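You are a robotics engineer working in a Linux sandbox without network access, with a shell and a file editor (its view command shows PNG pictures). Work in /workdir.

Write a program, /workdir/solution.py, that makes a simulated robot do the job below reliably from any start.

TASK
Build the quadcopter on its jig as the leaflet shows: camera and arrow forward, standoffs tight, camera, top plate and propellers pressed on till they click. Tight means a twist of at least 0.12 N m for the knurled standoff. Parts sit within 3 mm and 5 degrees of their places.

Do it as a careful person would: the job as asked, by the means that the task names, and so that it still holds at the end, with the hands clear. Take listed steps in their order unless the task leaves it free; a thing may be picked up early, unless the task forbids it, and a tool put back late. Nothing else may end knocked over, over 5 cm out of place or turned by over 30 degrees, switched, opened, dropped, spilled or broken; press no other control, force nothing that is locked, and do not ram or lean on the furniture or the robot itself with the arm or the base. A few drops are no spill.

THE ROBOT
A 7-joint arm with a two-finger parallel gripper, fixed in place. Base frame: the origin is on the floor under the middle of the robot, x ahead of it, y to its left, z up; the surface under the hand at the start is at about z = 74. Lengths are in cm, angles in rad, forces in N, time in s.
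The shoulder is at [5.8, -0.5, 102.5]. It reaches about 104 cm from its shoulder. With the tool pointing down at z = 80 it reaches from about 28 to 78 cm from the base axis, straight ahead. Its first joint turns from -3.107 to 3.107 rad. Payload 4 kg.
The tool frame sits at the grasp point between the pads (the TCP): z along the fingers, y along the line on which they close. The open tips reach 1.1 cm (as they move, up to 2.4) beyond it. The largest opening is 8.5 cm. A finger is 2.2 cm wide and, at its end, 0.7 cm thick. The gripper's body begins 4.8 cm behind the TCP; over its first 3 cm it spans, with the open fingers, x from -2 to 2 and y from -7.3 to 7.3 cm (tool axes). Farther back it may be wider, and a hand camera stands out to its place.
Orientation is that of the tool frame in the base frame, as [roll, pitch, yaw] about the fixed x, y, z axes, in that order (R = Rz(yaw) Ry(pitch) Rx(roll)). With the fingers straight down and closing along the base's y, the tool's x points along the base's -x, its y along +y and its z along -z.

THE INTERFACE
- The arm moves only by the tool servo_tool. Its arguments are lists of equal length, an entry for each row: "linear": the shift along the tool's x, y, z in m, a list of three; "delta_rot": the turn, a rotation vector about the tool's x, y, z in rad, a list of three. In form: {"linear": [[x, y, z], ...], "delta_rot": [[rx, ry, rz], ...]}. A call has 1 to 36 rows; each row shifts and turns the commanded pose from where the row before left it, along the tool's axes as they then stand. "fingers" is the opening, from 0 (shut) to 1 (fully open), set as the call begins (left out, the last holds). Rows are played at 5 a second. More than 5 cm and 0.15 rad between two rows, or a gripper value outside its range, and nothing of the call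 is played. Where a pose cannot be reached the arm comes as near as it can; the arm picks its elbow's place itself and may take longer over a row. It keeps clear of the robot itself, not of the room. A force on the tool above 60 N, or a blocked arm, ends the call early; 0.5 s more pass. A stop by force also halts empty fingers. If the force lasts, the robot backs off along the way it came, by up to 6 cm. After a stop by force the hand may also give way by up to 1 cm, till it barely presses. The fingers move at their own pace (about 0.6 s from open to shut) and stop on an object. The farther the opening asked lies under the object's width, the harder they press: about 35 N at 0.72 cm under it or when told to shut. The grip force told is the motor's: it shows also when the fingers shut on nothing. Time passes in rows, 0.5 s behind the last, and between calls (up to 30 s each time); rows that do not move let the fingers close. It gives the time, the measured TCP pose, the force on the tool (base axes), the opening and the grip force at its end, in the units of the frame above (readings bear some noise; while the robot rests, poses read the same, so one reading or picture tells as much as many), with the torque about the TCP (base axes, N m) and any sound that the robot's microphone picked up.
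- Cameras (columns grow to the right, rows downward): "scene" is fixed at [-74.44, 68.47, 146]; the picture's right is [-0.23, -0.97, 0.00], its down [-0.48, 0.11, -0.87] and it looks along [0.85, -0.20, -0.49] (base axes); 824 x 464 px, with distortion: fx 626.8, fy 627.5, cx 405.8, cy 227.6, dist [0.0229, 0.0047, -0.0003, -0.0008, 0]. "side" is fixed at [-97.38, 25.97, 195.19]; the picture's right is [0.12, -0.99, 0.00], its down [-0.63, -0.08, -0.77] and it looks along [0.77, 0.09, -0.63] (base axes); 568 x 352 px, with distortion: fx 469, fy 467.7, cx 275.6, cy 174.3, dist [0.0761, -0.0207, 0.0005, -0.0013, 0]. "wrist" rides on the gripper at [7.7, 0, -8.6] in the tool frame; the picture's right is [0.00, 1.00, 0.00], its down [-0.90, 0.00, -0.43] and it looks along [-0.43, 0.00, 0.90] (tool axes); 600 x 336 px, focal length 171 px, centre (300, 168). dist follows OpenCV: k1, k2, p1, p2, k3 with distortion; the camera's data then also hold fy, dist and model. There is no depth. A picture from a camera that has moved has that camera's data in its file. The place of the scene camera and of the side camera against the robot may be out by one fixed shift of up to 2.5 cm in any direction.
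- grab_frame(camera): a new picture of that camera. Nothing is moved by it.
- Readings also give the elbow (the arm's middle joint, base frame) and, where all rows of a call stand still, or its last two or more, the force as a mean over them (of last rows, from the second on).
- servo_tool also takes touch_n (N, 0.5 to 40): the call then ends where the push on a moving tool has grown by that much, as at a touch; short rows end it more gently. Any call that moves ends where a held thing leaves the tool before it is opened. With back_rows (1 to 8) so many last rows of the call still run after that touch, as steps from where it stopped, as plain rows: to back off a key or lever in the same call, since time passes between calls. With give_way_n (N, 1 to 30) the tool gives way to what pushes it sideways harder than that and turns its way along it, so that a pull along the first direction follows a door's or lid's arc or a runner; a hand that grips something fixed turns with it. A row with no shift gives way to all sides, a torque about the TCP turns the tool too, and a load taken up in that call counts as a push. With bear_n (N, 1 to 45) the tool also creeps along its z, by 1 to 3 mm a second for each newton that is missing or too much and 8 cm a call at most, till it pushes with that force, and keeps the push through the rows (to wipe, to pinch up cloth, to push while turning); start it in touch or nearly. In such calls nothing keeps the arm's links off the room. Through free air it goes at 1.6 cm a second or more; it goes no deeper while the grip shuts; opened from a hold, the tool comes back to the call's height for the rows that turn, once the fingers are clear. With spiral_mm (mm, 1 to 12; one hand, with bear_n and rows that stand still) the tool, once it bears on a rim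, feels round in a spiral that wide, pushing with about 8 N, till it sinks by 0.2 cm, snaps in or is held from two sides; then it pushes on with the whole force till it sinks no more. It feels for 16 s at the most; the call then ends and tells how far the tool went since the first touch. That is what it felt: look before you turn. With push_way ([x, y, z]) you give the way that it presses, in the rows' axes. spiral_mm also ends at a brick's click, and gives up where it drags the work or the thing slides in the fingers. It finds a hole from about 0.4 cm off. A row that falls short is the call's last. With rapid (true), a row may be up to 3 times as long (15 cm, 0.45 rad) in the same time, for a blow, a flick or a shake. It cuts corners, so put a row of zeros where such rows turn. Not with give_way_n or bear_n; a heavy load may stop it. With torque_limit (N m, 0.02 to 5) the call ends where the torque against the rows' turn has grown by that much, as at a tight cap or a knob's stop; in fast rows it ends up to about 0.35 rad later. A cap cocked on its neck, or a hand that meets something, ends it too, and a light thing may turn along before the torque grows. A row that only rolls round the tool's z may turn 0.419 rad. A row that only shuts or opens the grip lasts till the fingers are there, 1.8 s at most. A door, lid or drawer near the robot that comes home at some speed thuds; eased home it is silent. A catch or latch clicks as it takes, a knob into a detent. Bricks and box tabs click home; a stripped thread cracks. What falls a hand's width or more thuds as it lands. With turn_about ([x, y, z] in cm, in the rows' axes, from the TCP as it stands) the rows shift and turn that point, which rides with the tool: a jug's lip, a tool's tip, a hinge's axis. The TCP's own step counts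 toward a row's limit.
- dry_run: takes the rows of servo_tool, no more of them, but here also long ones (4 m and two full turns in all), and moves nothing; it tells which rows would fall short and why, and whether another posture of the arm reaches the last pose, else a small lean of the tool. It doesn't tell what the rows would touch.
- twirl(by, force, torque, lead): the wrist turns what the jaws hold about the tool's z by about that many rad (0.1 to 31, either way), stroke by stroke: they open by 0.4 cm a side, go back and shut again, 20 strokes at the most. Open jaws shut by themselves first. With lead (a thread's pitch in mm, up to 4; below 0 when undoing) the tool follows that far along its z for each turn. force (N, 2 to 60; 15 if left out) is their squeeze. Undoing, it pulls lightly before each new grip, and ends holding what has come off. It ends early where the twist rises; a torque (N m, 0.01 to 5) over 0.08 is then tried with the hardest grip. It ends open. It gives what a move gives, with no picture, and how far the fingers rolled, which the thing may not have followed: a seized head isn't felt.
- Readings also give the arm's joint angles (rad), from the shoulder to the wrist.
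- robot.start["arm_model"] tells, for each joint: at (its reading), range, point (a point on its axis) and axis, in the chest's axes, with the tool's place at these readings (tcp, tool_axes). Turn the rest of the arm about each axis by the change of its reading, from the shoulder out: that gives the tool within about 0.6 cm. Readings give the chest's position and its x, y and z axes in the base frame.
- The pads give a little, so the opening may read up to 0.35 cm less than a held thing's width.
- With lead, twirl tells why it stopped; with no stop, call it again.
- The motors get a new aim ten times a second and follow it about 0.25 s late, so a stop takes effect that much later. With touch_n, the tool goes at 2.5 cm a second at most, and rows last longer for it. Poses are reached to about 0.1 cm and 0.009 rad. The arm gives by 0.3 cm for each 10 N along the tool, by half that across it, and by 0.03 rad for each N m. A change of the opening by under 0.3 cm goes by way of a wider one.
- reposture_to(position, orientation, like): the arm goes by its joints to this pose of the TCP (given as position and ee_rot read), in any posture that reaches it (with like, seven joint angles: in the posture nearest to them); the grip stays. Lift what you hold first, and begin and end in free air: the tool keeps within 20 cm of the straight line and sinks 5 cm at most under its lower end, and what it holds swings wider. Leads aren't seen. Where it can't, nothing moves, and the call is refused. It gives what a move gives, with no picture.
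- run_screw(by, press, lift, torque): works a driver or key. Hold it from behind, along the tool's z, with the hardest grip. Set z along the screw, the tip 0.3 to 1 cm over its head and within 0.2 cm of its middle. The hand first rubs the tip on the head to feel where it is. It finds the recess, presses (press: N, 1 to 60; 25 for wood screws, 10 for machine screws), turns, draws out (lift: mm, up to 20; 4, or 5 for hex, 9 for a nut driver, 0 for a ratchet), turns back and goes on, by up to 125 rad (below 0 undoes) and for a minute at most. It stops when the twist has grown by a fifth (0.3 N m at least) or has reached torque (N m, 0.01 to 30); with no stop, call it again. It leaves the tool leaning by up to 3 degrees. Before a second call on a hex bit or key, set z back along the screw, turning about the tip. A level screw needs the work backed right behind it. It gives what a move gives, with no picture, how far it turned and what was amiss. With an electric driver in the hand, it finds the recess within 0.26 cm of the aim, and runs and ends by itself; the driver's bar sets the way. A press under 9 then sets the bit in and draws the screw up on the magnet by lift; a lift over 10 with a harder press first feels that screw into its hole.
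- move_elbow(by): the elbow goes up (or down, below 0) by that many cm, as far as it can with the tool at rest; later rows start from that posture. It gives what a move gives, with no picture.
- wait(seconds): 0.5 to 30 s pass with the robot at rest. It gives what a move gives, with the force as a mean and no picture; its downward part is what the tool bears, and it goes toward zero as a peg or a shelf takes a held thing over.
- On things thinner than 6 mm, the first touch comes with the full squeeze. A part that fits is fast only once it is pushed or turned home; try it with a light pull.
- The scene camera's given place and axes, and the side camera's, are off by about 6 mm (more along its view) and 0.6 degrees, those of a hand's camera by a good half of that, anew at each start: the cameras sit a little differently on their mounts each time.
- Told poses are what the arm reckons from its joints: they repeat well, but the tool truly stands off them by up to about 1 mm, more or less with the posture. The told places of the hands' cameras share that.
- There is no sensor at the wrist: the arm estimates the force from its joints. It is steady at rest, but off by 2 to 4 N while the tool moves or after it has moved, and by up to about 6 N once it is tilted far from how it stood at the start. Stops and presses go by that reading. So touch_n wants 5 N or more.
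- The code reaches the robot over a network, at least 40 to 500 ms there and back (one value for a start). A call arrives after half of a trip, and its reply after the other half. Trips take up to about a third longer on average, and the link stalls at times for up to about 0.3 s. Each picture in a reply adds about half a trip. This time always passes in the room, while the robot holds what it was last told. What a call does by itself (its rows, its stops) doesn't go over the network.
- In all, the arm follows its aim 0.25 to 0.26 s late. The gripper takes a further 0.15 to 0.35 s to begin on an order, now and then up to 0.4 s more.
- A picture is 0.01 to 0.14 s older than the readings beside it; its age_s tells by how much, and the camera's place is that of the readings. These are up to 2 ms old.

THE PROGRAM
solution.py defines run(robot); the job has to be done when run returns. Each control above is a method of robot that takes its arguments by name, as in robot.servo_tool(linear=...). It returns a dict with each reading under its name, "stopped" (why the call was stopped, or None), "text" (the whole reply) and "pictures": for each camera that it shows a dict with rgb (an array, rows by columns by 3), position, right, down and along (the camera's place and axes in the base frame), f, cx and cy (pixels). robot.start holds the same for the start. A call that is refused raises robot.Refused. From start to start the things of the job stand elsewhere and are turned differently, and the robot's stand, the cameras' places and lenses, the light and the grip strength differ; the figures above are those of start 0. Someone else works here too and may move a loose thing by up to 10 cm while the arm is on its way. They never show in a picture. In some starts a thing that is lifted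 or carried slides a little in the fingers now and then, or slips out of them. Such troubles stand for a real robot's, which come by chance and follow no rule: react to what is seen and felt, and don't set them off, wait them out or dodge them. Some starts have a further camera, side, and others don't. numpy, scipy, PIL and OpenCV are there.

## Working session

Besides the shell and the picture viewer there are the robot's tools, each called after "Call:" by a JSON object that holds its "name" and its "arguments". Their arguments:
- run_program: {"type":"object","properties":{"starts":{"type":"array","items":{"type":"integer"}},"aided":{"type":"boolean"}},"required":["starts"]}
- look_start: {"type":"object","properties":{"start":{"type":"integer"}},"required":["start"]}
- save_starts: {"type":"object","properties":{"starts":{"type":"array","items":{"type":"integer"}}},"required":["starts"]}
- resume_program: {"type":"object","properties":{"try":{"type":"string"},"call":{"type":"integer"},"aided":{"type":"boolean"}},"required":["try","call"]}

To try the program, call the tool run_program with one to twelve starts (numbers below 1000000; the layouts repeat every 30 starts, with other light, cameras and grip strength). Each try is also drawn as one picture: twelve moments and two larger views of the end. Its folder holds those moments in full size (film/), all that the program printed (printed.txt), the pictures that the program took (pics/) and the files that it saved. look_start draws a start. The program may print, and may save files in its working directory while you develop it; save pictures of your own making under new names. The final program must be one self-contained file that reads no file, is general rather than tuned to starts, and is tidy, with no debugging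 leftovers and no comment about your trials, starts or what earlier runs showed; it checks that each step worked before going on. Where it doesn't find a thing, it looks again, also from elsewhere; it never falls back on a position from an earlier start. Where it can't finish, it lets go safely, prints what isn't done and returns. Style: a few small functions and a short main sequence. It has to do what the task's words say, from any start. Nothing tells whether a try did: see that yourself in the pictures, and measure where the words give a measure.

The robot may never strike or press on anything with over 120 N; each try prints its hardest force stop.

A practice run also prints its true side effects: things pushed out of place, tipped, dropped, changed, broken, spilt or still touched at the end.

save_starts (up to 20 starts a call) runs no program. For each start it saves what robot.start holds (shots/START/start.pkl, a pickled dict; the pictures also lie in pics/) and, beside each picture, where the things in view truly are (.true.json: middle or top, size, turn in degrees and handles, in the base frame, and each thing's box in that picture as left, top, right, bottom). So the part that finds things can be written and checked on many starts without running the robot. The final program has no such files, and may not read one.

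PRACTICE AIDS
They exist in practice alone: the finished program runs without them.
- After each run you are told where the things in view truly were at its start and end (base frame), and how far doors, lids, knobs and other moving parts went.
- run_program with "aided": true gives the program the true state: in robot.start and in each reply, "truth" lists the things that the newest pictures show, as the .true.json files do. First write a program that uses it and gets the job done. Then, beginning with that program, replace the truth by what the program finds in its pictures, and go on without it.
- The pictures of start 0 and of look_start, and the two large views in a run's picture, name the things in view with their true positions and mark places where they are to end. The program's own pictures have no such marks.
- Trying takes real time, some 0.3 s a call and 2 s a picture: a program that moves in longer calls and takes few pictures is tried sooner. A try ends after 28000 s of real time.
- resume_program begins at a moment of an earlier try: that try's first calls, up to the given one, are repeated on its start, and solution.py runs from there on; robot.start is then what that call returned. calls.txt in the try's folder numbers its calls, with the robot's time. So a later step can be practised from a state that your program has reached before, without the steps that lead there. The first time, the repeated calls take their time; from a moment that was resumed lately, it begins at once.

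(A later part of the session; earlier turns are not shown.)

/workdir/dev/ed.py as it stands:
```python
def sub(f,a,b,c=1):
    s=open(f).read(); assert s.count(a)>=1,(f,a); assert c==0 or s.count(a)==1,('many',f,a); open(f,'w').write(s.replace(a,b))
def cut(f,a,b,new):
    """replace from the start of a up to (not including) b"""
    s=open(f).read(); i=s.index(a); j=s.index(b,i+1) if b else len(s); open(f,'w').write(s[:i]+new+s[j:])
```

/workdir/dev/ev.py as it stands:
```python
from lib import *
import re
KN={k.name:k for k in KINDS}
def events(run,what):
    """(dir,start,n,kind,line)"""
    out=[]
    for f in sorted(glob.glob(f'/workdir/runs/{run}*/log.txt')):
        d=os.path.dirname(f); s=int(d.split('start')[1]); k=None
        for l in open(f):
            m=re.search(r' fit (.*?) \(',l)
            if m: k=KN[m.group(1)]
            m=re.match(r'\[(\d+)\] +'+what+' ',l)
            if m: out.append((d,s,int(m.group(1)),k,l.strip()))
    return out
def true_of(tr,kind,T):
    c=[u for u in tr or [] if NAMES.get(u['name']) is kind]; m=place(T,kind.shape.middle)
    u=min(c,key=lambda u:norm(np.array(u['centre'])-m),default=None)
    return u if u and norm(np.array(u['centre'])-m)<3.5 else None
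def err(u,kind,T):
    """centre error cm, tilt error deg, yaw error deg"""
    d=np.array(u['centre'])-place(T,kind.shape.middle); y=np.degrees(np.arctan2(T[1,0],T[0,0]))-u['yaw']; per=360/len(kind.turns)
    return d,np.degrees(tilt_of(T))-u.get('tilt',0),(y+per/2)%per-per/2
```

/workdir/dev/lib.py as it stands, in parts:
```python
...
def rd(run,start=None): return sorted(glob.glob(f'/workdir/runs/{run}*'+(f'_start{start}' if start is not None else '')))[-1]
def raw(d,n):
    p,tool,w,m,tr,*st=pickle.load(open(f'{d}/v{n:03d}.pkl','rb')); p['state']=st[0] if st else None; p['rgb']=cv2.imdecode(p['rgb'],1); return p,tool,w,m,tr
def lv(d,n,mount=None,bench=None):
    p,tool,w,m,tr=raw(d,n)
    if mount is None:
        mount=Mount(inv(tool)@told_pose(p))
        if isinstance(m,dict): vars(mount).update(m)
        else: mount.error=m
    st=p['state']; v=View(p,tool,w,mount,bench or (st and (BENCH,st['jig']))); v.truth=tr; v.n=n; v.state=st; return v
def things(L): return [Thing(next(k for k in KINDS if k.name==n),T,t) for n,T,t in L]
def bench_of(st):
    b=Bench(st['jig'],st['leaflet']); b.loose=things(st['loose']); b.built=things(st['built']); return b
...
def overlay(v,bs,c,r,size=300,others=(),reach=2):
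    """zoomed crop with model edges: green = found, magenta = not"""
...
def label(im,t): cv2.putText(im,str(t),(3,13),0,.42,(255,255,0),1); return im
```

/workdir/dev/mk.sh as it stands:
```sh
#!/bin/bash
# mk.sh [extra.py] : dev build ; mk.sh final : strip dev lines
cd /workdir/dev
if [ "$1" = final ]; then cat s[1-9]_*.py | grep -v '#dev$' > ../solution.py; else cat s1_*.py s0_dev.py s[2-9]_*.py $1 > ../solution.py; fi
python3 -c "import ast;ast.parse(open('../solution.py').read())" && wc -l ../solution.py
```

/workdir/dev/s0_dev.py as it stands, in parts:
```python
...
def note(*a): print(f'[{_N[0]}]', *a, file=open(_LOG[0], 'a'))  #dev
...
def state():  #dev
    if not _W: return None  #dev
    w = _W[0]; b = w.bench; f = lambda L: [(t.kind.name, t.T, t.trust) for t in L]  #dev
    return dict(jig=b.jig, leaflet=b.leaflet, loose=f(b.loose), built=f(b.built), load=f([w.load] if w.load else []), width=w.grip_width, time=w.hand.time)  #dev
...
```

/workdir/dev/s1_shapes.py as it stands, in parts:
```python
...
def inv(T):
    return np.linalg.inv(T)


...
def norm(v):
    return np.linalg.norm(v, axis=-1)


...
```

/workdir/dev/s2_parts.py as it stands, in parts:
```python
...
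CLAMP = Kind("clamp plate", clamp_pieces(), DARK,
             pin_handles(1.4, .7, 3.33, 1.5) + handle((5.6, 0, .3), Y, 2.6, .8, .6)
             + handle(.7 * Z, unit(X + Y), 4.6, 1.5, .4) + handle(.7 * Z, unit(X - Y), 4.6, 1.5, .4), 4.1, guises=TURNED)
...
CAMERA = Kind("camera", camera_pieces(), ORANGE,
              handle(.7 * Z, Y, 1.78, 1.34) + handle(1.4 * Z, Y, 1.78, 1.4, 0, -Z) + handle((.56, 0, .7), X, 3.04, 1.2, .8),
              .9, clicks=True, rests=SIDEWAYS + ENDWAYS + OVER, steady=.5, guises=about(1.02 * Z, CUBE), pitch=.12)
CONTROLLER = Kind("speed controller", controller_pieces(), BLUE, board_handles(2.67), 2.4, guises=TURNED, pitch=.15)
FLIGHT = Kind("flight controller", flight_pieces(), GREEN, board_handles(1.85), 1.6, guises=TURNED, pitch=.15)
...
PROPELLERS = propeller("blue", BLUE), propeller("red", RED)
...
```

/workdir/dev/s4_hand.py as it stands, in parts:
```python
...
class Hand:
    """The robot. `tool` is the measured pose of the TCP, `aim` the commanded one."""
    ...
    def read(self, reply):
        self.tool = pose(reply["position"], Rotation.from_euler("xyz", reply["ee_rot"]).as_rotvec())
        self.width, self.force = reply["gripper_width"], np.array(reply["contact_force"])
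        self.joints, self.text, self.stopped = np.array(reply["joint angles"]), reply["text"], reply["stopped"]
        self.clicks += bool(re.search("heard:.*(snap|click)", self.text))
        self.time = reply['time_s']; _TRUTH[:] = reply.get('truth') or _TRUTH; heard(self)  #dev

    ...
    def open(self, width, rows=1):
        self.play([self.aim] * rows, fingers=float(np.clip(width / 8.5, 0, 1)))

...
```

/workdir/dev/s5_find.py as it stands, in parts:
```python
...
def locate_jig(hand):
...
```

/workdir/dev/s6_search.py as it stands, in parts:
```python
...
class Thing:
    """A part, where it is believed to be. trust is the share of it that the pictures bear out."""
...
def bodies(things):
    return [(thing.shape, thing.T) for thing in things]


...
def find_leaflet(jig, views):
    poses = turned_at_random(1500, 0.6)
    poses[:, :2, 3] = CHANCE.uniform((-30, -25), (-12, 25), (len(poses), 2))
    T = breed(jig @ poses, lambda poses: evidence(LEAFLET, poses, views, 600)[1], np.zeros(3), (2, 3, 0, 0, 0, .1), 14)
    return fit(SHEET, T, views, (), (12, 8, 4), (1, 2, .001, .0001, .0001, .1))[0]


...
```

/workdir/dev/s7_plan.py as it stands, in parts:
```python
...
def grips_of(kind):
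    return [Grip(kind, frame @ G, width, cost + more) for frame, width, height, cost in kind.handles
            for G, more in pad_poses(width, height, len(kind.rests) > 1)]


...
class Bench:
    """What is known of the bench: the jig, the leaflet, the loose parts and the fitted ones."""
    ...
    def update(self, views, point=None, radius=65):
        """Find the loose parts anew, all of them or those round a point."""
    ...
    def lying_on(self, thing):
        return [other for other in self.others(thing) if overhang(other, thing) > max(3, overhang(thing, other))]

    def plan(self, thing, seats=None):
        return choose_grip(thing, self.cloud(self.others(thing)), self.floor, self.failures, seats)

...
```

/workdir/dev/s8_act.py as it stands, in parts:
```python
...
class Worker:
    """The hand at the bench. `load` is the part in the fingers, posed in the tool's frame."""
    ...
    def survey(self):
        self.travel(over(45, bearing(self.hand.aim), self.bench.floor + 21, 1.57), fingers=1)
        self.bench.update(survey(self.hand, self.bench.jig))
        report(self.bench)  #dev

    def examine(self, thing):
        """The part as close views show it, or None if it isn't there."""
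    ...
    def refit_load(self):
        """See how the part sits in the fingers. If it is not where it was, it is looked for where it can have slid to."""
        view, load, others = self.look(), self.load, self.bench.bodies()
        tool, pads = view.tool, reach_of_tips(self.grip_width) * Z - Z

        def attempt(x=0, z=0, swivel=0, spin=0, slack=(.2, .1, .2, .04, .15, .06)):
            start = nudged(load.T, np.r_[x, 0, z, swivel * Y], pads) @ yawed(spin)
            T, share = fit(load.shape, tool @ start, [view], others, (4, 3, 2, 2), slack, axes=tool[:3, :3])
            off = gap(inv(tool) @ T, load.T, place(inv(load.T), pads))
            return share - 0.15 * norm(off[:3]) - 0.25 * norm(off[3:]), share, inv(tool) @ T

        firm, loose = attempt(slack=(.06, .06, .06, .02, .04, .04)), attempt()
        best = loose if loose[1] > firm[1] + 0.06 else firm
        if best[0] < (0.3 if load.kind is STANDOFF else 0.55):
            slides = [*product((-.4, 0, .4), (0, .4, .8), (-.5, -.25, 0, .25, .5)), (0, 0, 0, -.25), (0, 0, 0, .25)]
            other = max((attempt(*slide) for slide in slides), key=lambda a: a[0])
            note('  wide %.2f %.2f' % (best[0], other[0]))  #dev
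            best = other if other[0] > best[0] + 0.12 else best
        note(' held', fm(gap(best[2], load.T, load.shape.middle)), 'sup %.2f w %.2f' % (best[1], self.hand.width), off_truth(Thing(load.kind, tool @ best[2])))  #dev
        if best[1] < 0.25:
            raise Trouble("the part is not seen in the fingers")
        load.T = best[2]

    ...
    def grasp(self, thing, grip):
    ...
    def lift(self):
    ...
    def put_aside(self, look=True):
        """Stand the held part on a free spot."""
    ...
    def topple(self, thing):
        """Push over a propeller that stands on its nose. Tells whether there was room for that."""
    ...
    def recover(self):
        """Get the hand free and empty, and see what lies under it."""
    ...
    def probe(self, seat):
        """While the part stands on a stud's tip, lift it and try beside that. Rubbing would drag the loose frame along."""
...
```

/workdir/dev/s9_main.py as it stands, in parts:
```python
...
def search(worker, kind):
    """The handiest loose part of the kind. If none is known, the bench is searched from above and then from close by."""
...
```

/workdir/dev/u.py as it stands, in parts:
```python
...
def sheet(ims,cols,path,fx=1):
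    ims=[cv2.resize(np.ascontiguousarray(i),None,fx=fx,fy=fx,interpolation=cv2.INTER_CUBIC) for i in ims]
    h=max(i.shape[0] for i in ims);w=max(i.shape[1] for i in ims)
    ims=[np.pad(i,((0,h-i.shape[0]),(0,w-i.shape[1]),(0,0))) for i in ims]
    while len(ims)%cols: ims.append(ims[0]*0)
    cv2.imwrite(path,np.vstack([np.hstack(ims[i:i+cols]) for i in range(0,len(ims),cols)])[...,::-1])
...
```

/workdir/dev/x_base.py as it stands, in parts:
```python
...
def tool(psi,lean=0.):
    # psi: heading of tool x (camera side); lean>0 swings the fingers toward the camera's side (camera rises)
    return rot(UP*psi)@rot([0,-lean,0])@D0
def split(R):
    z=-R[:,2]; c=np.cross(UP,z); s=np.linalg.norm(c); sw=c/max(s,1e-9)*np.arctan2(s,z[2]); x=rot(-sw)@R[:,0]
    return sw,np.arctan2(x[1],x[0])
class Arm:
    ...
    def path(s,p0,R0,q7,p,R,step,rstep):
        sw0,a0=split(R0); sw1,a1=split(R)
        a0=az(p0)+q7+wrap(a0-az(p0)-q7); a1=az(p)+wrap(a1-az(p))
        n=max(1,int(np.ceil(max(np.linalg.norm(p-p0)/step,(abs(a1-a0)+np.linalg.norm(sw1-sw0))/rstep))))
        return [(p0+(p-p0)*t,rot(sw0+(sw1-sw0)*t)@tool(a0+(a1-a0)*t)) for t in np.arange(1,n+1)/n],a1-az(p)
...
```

```bash
cd /workdir/dev && cat > t.py <<'E'
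from lib import *
L=[]
def add(s,n,kind,r,held=False):
    d=rd('017',s); v=lv(d,n); b=bench_of(v.state); ld=things(v.state['load'])
    t=Thing(kind,v.tool@ld[0].T) if held else min((t for t in b.loose if t.kind is kind),key=lambda t:norm(t.middle-v.tool[:3,3]))
    L.append(label(overlay(v,[(t.shape,t.T)],t.middle,r,size=420,others=b.bodies(t)),f'{s} {n}'))
add(11,197,PROPELLERS[1],7,1); add(11,203,PROPELLERS[1],7,1); add(19,40,FLIGHT,5); add(19,41,FLIGHT,5)
add(8,31,PROPELLERS[1],8); add(8,32,PROPELLERS[1],8); add(8,38,PROPELLERS[1],8); add(19,44,FLIGHT,5)
sheet(L,4,'/tmp/a.png',1)
E
OMP_NUM_THREADS=1 python3 t.py; grep -E "^\[(3[1-8])\]" ../runs/017_start11/log.txt | grep -v joints | cut -c1-200; grep -E "^\[(19[6-9]|20[0-7])\]" ../runs/017_start2/log.txt | grep joints | cut -c1-100
```

```text
[31]  fit red propeller (-8.5 2.3 0.56 y-79 t0) sup 0.96 
[31]  plan aside at 0.0 0.0 2.5 w 1.8 lean 0 cost 0.00
[32]  hover col -0.89 sup 0.00 n 221
[32] !! the part has moved 
[35] look round [-8.  2.  1.] [('red pr', 0.81), ('red pr', 0.64), ('speed ', 0.44), ('camera', 0.58), ('stando', 0.65)]
[38]  fit red propeller (-5.2 -3.4 0.56 y-80 t0) sup 0.97 
[38]  plan aside at 0.0 0.0 2.5 w 1.8 lean 0 cost 0.36
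[199]  joints [ 2.52  1.25  0.95  1.52  0.35  0.56 -1.83]
[200]  joints [ 1.91  0.78  0.87  1.52 -0.63  1.15 -0.9 ]
[201]  joints [ 2.04  0.88  0.85  1.34 -0.67  1.22 -1.13]
[202]  joints [ 1.78  1.    0.83  1.05 -0.69  1.34 -1.05]
[205]  joints [ 0.98  1.13  0.77  0.8  -0.67  1.2  -0.19]
[206]  joints [ 1.01  1.07  0.76  0.87 -0.64  1.18 -0.14]
```

View /tmp/a.png

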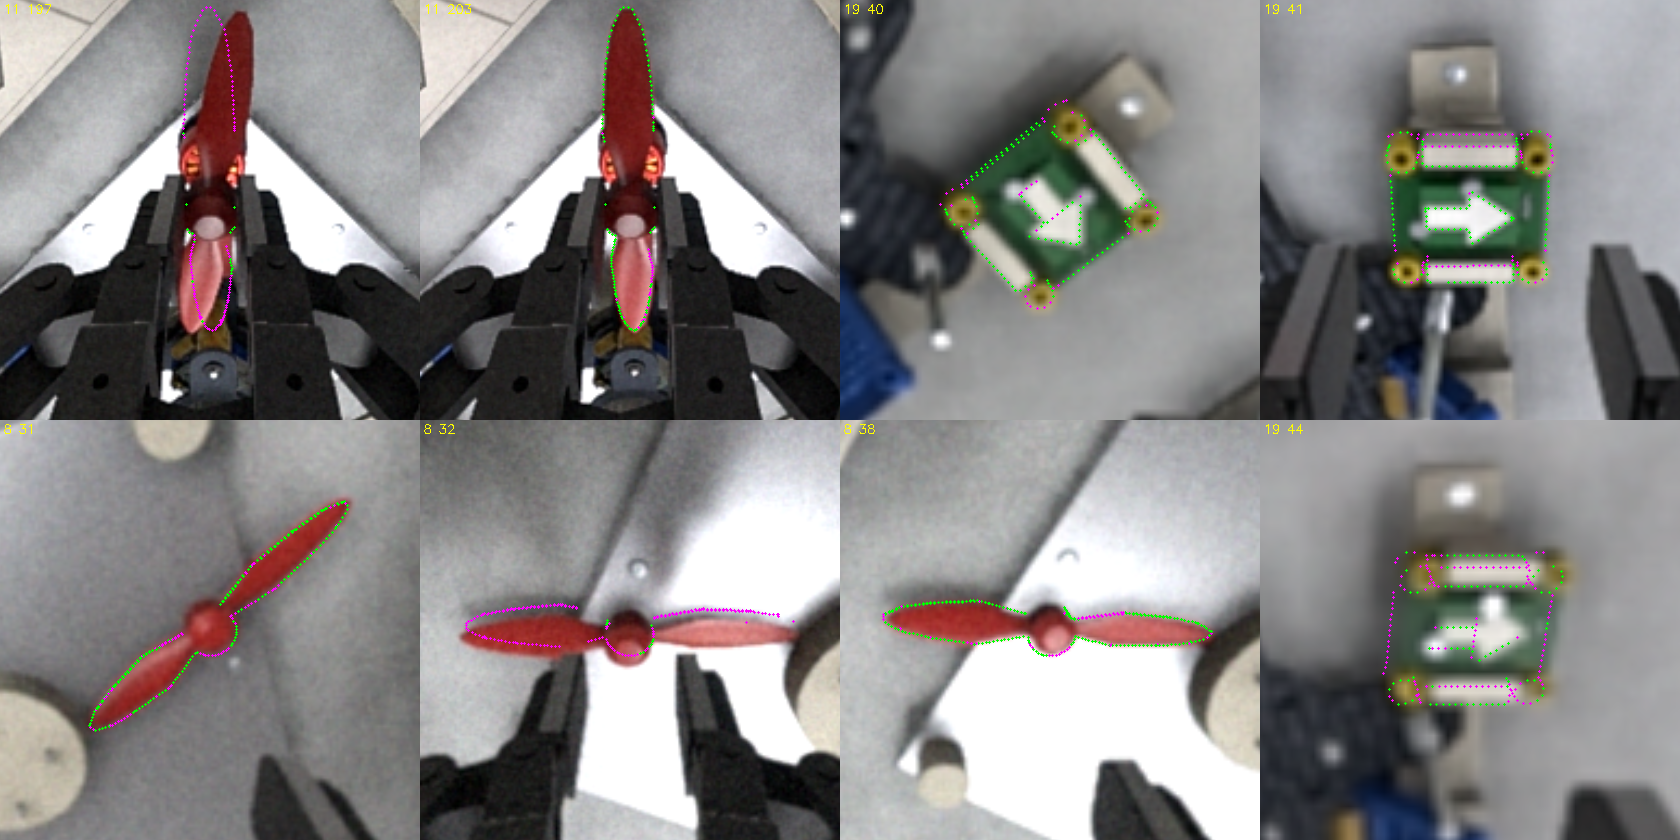

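```bash
cd /workdir/dev && python3 - <<'E'
import glob,re,collections
st=collections.defaultdict(list)
for d in sorted(glob.glob('/workdir/runs/01[147]*')):
    try: L=open(d+'/log.txt').read().split('\n')
    except: continue
    for l in L:
        m=re.search(r' fit (.*?) \(',l)
        if m: k=m[1].replace('blue ','').replace('red ','')
        m=re.search(r'plan \w+ at .* w (\S+) lean (\S+) cost (\S+)',l)
        if m: p=m
        m=re.search(r'shut (\S+) of (\S+)',l)
        if m: st[k,m[2]].append((float(m[1]),p[3]))
for k,v in sorted(st.items()): 
    w=[a for a,b in v]; print(k,len(v),min(w),max(w),[x for x in v if float(x[1])>.75][:6] if 'contr' in k[0] else '')
E
python3 - <<'E'
import sys; sys.path.insert(0,'/workdir/dev')
from ed import *
sub('/workdir/dev/s8_act.py',"(0, 0, 0, -.25), (0, 0, 0, .25)]","*product([0], [0], [0], (-.27, -.13, .13, .27))]")
E
grep -n "slides = " s8_act.py
```

```text
('arm', '0.73') 3 0.84 0.84 
('arm', '1.80') 3 1.8 1.81 
('arm', '1.82') 110 1.83 1.95 
('arm', '2.82') 41 2.75 2.81 
('bottom plate', '6.76') 23 6.75 6.79 
('camera', '1.78') 22 1.87 2.23 
('camera', '3.04') 5 3.07 3.13 
('clamp plate', '2.60') 5 2.59 2.61 
('clamp plate', '3.33') 17 3.35 3.37 
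('flight controller', '3.70') 20 3.04 3.73 [(3.68, '0.82'), (3.68, '1.49'), (3.73, '1.01'), (3.04, '0.80'), (3.72, '0.78')]
('propeller', '1.75') 13 1.68 1.77 
('propeller', '1.80') 130 0.0 2.01 
('speed controller', '3.70') 19 3.67 3.73 [(3.68, '1.28')]
('standoff', '1.60') 107 0.0 1.61 
('top plate', '4.00') 20 3.88 3.97 
184:            slides = [*product((-.4, 0, .4), (0, .4, .8), (-.5, -.25, 0, .25, .5)), *product([0], [0], [0], (-.27, -.13, .13, .27))]
```

```bash
cd /workdir/dev && cat > t.py <<'E'
from ev import *
for run in ('014','017'):
    for d,s,n,k,l in events(run,'shut'):
        if k in (FLIGHT,CONTROLLER,CAMERA):
            st=raw(d,n+1)[0]['state']
            if st['load']:
                G=inv(st['load'][0][1]); 
                if abs(G[0,1])>.3 or (k is CAMERA and float(l.split()[2])>2.0): print(run,s,n,k.name,G[:3,1].round(2),G[:3,3].round(2),l[:30])
E
OMP_NUM_THREADS=1 python3 t.py
```

```text
014 14 107 camera [-1.    0.01  0.  ] [0.59 0.07 3.32] [107]  shut 3.08 of 3.04 [-1. 
014 2 140 camera [ 1. -0.  0.] [ 0.61 -0.01  3.24] [140]  shut 3.07 of 3.04 [2. 0
014 2 147 camera [ 1.  0. -0.] [ 0.52 -1.73  2.33] [147]  shut 3.13 of 3.04 [ 2. 
017 10 120 camera [1.   0.01 0.  ] [ 0.42 -0.34  2.68] [120]  shut 3.13 of 3.04 [-0. 
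017 8 156 camera [ 1. -0. -0.] [ 0.55 -1.84  2.39] [156]  shut 3.13 of 3.04 [-0. 
```

```bash
cd /workdir/dev && cat > x_handles.py <<'E'
def run(robot):
    cv2.setNumThreads(1)
    hand = Hand(robot)
    jig, views = locate_jig(hand)
    views = views[1:] + survey(hand, jig)
    w = Worker(hand, Bench(jig, find_leaflet(jig, views))); b = w.bench
    b.update(views)
    for kind, idx in ((FLIGHT, 0), (FLIGHT, 1), (FLIGHT, 2), (CONTROLLER, 0), (CONTROLLER, 1), (CONTROLLER, 3), (CLAMP, 5)):
        allh = kind.handles; kind.handles = [allh[idx]]; grips_of.cache_clear()
        try:
            t = next((t for t in b.loose if t.kind is kind), None)
            t = t and w.examine(t)
            if t and not b.lying_on(t) and (plan := b.plan(t)).grip:
                try:
                    w.grasp(t, plan.grip); wd = hand.width; w.lift(); w.put_aside(); print(kind.name, idx, 'ok %.2f of %.2f' % (wd, plan.grip.width), end='; ')
                except Trouble as e:
                    print(kind.name, idx, e, end='; '); note('!!', e); w.recover()
        finally:
            kind.handles = allh
E
./mk.sh x_handles.py
```

```text
1953 ../solution.py
```

Call:
{"name": "run_program", "arguments": {"starts": [18,20], "aided": true}}

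```text
start 18: the program ran to its end; ended at 245 s after 159 calls; force stops 0; side effects: none; picture: runs/020_start18/film.png
truly, at the start (base frame, cm): studded bottom plate middle [61.0, 22.8, 76.8], turned -98.0 degrees; red motor arm middle [22.8, 45.1, 77.1], turned 135.0 degrees; blue motor arm middle [37.8, 41.5, 76.0], turned -140.0 degrees; red motor arm middle [21.7, 60.5, 77.2], turned -50.0 degrees; blue motor arm middle [15.4, 39.7, 76.0], turned 153.0 degrees; clamp plate middle [66.7, 4.0, 76.9], turned 84.0 degrees; blue speed controller board middle [54.3, 14.9, 75.6], turned -43.0 degrees; green flight controller board middle [60.1, 8.1, 75.7], turned -43.0 degrees; knurled standoff middle [25.6, 35.0, 75.6], turned -168.0 degrees; knurled standoff middle [7.3, 56.6, 75.6], turned 42.0 degrees; knurled standoff middle [31.7, 75.1, 75.6], turned 130.0 degrees; knurled standoff middle [18.1, 73.6, 75.6], turned 102.0 degrees; orange nose camera middle [87.1, 2.9, 75.1], turned -99.0 degrees; antenna top plate middle [67.9, 1.2, 74.9], turned -43.0 degrees; red propeller middle [49.9, 28.6, 75.4], turned 39.0 degrees; blue propeller middle [46.3, 14.7, 74.9], turned 40.0 degrees
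truly, at the end (base frame, cm): studded bottom plate middle [61.0, 22.8, 76.8], turned -98.0 degrees; red motor arm middle [22.8, 45.1, 77.1], turned 135.0 degrees; blue motor arm middle [37.8, 41.5, 76.0], turned -140.0 degrees; red motor arm middle [21.7, 60.5, 77.2], turned -50.0 degrees; blue motor arm middle [15.4, 39.7, 76.0], turned 153.0 degrees; clamp plate middle [3.5, 64.1, 75.1], turned 122.0 degrees; blue speed controller board middle [67.8, -11.4, 74.4], turned -41.0 degrees; green flight controller board middle [60.0, 8.2, 75.6], turned -44.0 degrees; knurled standoff middle [25.6, 35.0, 75.6], turned -168.0 degrees; knurled standoff middle [7.3, 56.6, 75.6], turned 42.0 degrees; knurled standoff middle [31.7, 75.1, 75.6], turned 130.0 degrees; knurled standoff middle [18.1, 73.6, 75.6], turned 102.0 degrees; orange nose camera middle [87.1, 2.9, 75.1], turned -99.0 degrees; antenna top plate middle [67.8, 1.2, 74.9], turned -43.0 degrees; red propeller middle [49.9, 28.6, 75.4], turned 39.0 degrees; blue propeller middle [46.3, 14.7, 74.9], turned 40.0 degrees
speed controller 0 ok 3.69 of 3.70; speed controller 1 ok 4.52 of 4.52; speed controller 3 ok 4.96 of 5.00; clamp plate 5 ok 4.60 of 4.60;

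start 20: the program ran to its end; ended at 332 s after 213 calls; force stops 0; side effects: none; picture: runs/020_start20/film.png
truly, at the start (base frame, cm): studded bottom plate middle [64.7, 29.3, 77.0], turned -152.0 degrees; red motor arm middle [11.0, 63.3, 75.6], turned 60.0 degrees; blue motor arm middle [37.2, 52.0, 77.0], turned -4.0 degrees; red motor arm middle [56.8, 42.6, 76.2], turned 177.0 degrees; blue motor arm middle [30.9, 73.7, 75.6], turned 134.0 degrees; clamp plate middle [78.2, 6.8, 75.1], turned -19.0 degrees; blue speed controller board middle [58.1, 18.3, 75.6], turned -49.0 degrees; green flight controller board middle [69.7, 14.8, 74.4], turned -67.0 degrees; knurled standoff middle [19.8, 39.5, 76.1], turned 19.0 degrees; knurled standoff middle [22.9, 71.3, 75.6], turned 2.0 degrees; knurled standoff middle [23.5, 45.0, 75.6], turned 1.0 degrees; knurled standoff middle [47.2, 45.7, 76.2], turned 99.0 degrees; orange nose camera middle [67.4, 0.7, 75.1], turned 19.0 degrees; antenna top plate middle [89.2, 33.9, 74.9], turned -86.0 degrees; red propeller middle [42.6, 37.1, 75.4], turned 26.0 degrees; blue propeller middle [40.8, 25.8, 74.8], turned -40.0 degrees
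truly, at the end (base frame, cm): studded bottom plate middle [64.7, 29.3, 77.0], turned -152.0 degrees; red motor arm middle [11.0, 63.3, 75.6], turned 60.0 degrees; blue motor arm middle [37.2, 52.0, 77.0], turned -4.0 degrees; red motor arm middle [56.8, 42.6, 76.2], turned 177.0 degrees; blue motor arm middle [30.9, 73.7, 75.6], turned 134.0 degrees; clamp plate middle [1.4, 65.1, 75.1], turned 133.0 degrees; blue speed controller board middle [69.0, -7.3, 74.4], turned -146.0 degrees; green flight controller board middle [67.7, 18.1, 74.4], turned 136.0 degrees; knurled standoff middle [19.8, 39.5, 76.1], turned 19.0 degrees; knurled standoff middle [22.9, 71.3, 75.6], turned 2.0 degrees; knurled standoff middle [23.5, 45.0, 75.6], turned 1.0 degrees; knurled standoff middle [47.2, 45.7, 76.2], turned 99.0 degrees; orange nose camera middle [67.4, 0.7, 75.1], turned 19.0 degrees; antenna top plate middle [89.2, 33.9, 74.9], turned -86.0 degrees; red propeller middle [42.6, 37.1, 75.4], turned 26.0 degrees; blue propeller middle [40.8, 25.8, 74.8], turned -40.0 degrees
flight controller 0 ok 3.67 of 3.70; flight controller 1 ok 3.67 of 3.70; flight controller 2 ok 4.95 of 5.00; speed controller 0 ok 3.67 of 3.70; speed controller 1 ok 4.53 of 4.52; speed controller 3 ok 4.95 of 5.00; clamp plate 5 ok 4.60 of 4.60;
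```

```bash
cd /workdir/dev && echo "_DROP[0] = 0.3" > x_drop.py && ./mk.sh x_drop.py && rm -rf bak21 && mkdir bak21 && cp s*.py bak21/
df -h /workdir | tail -1
```

```text
1935 ../solution.py
/dev/vda        252G  5.4G   76G   7% /
```

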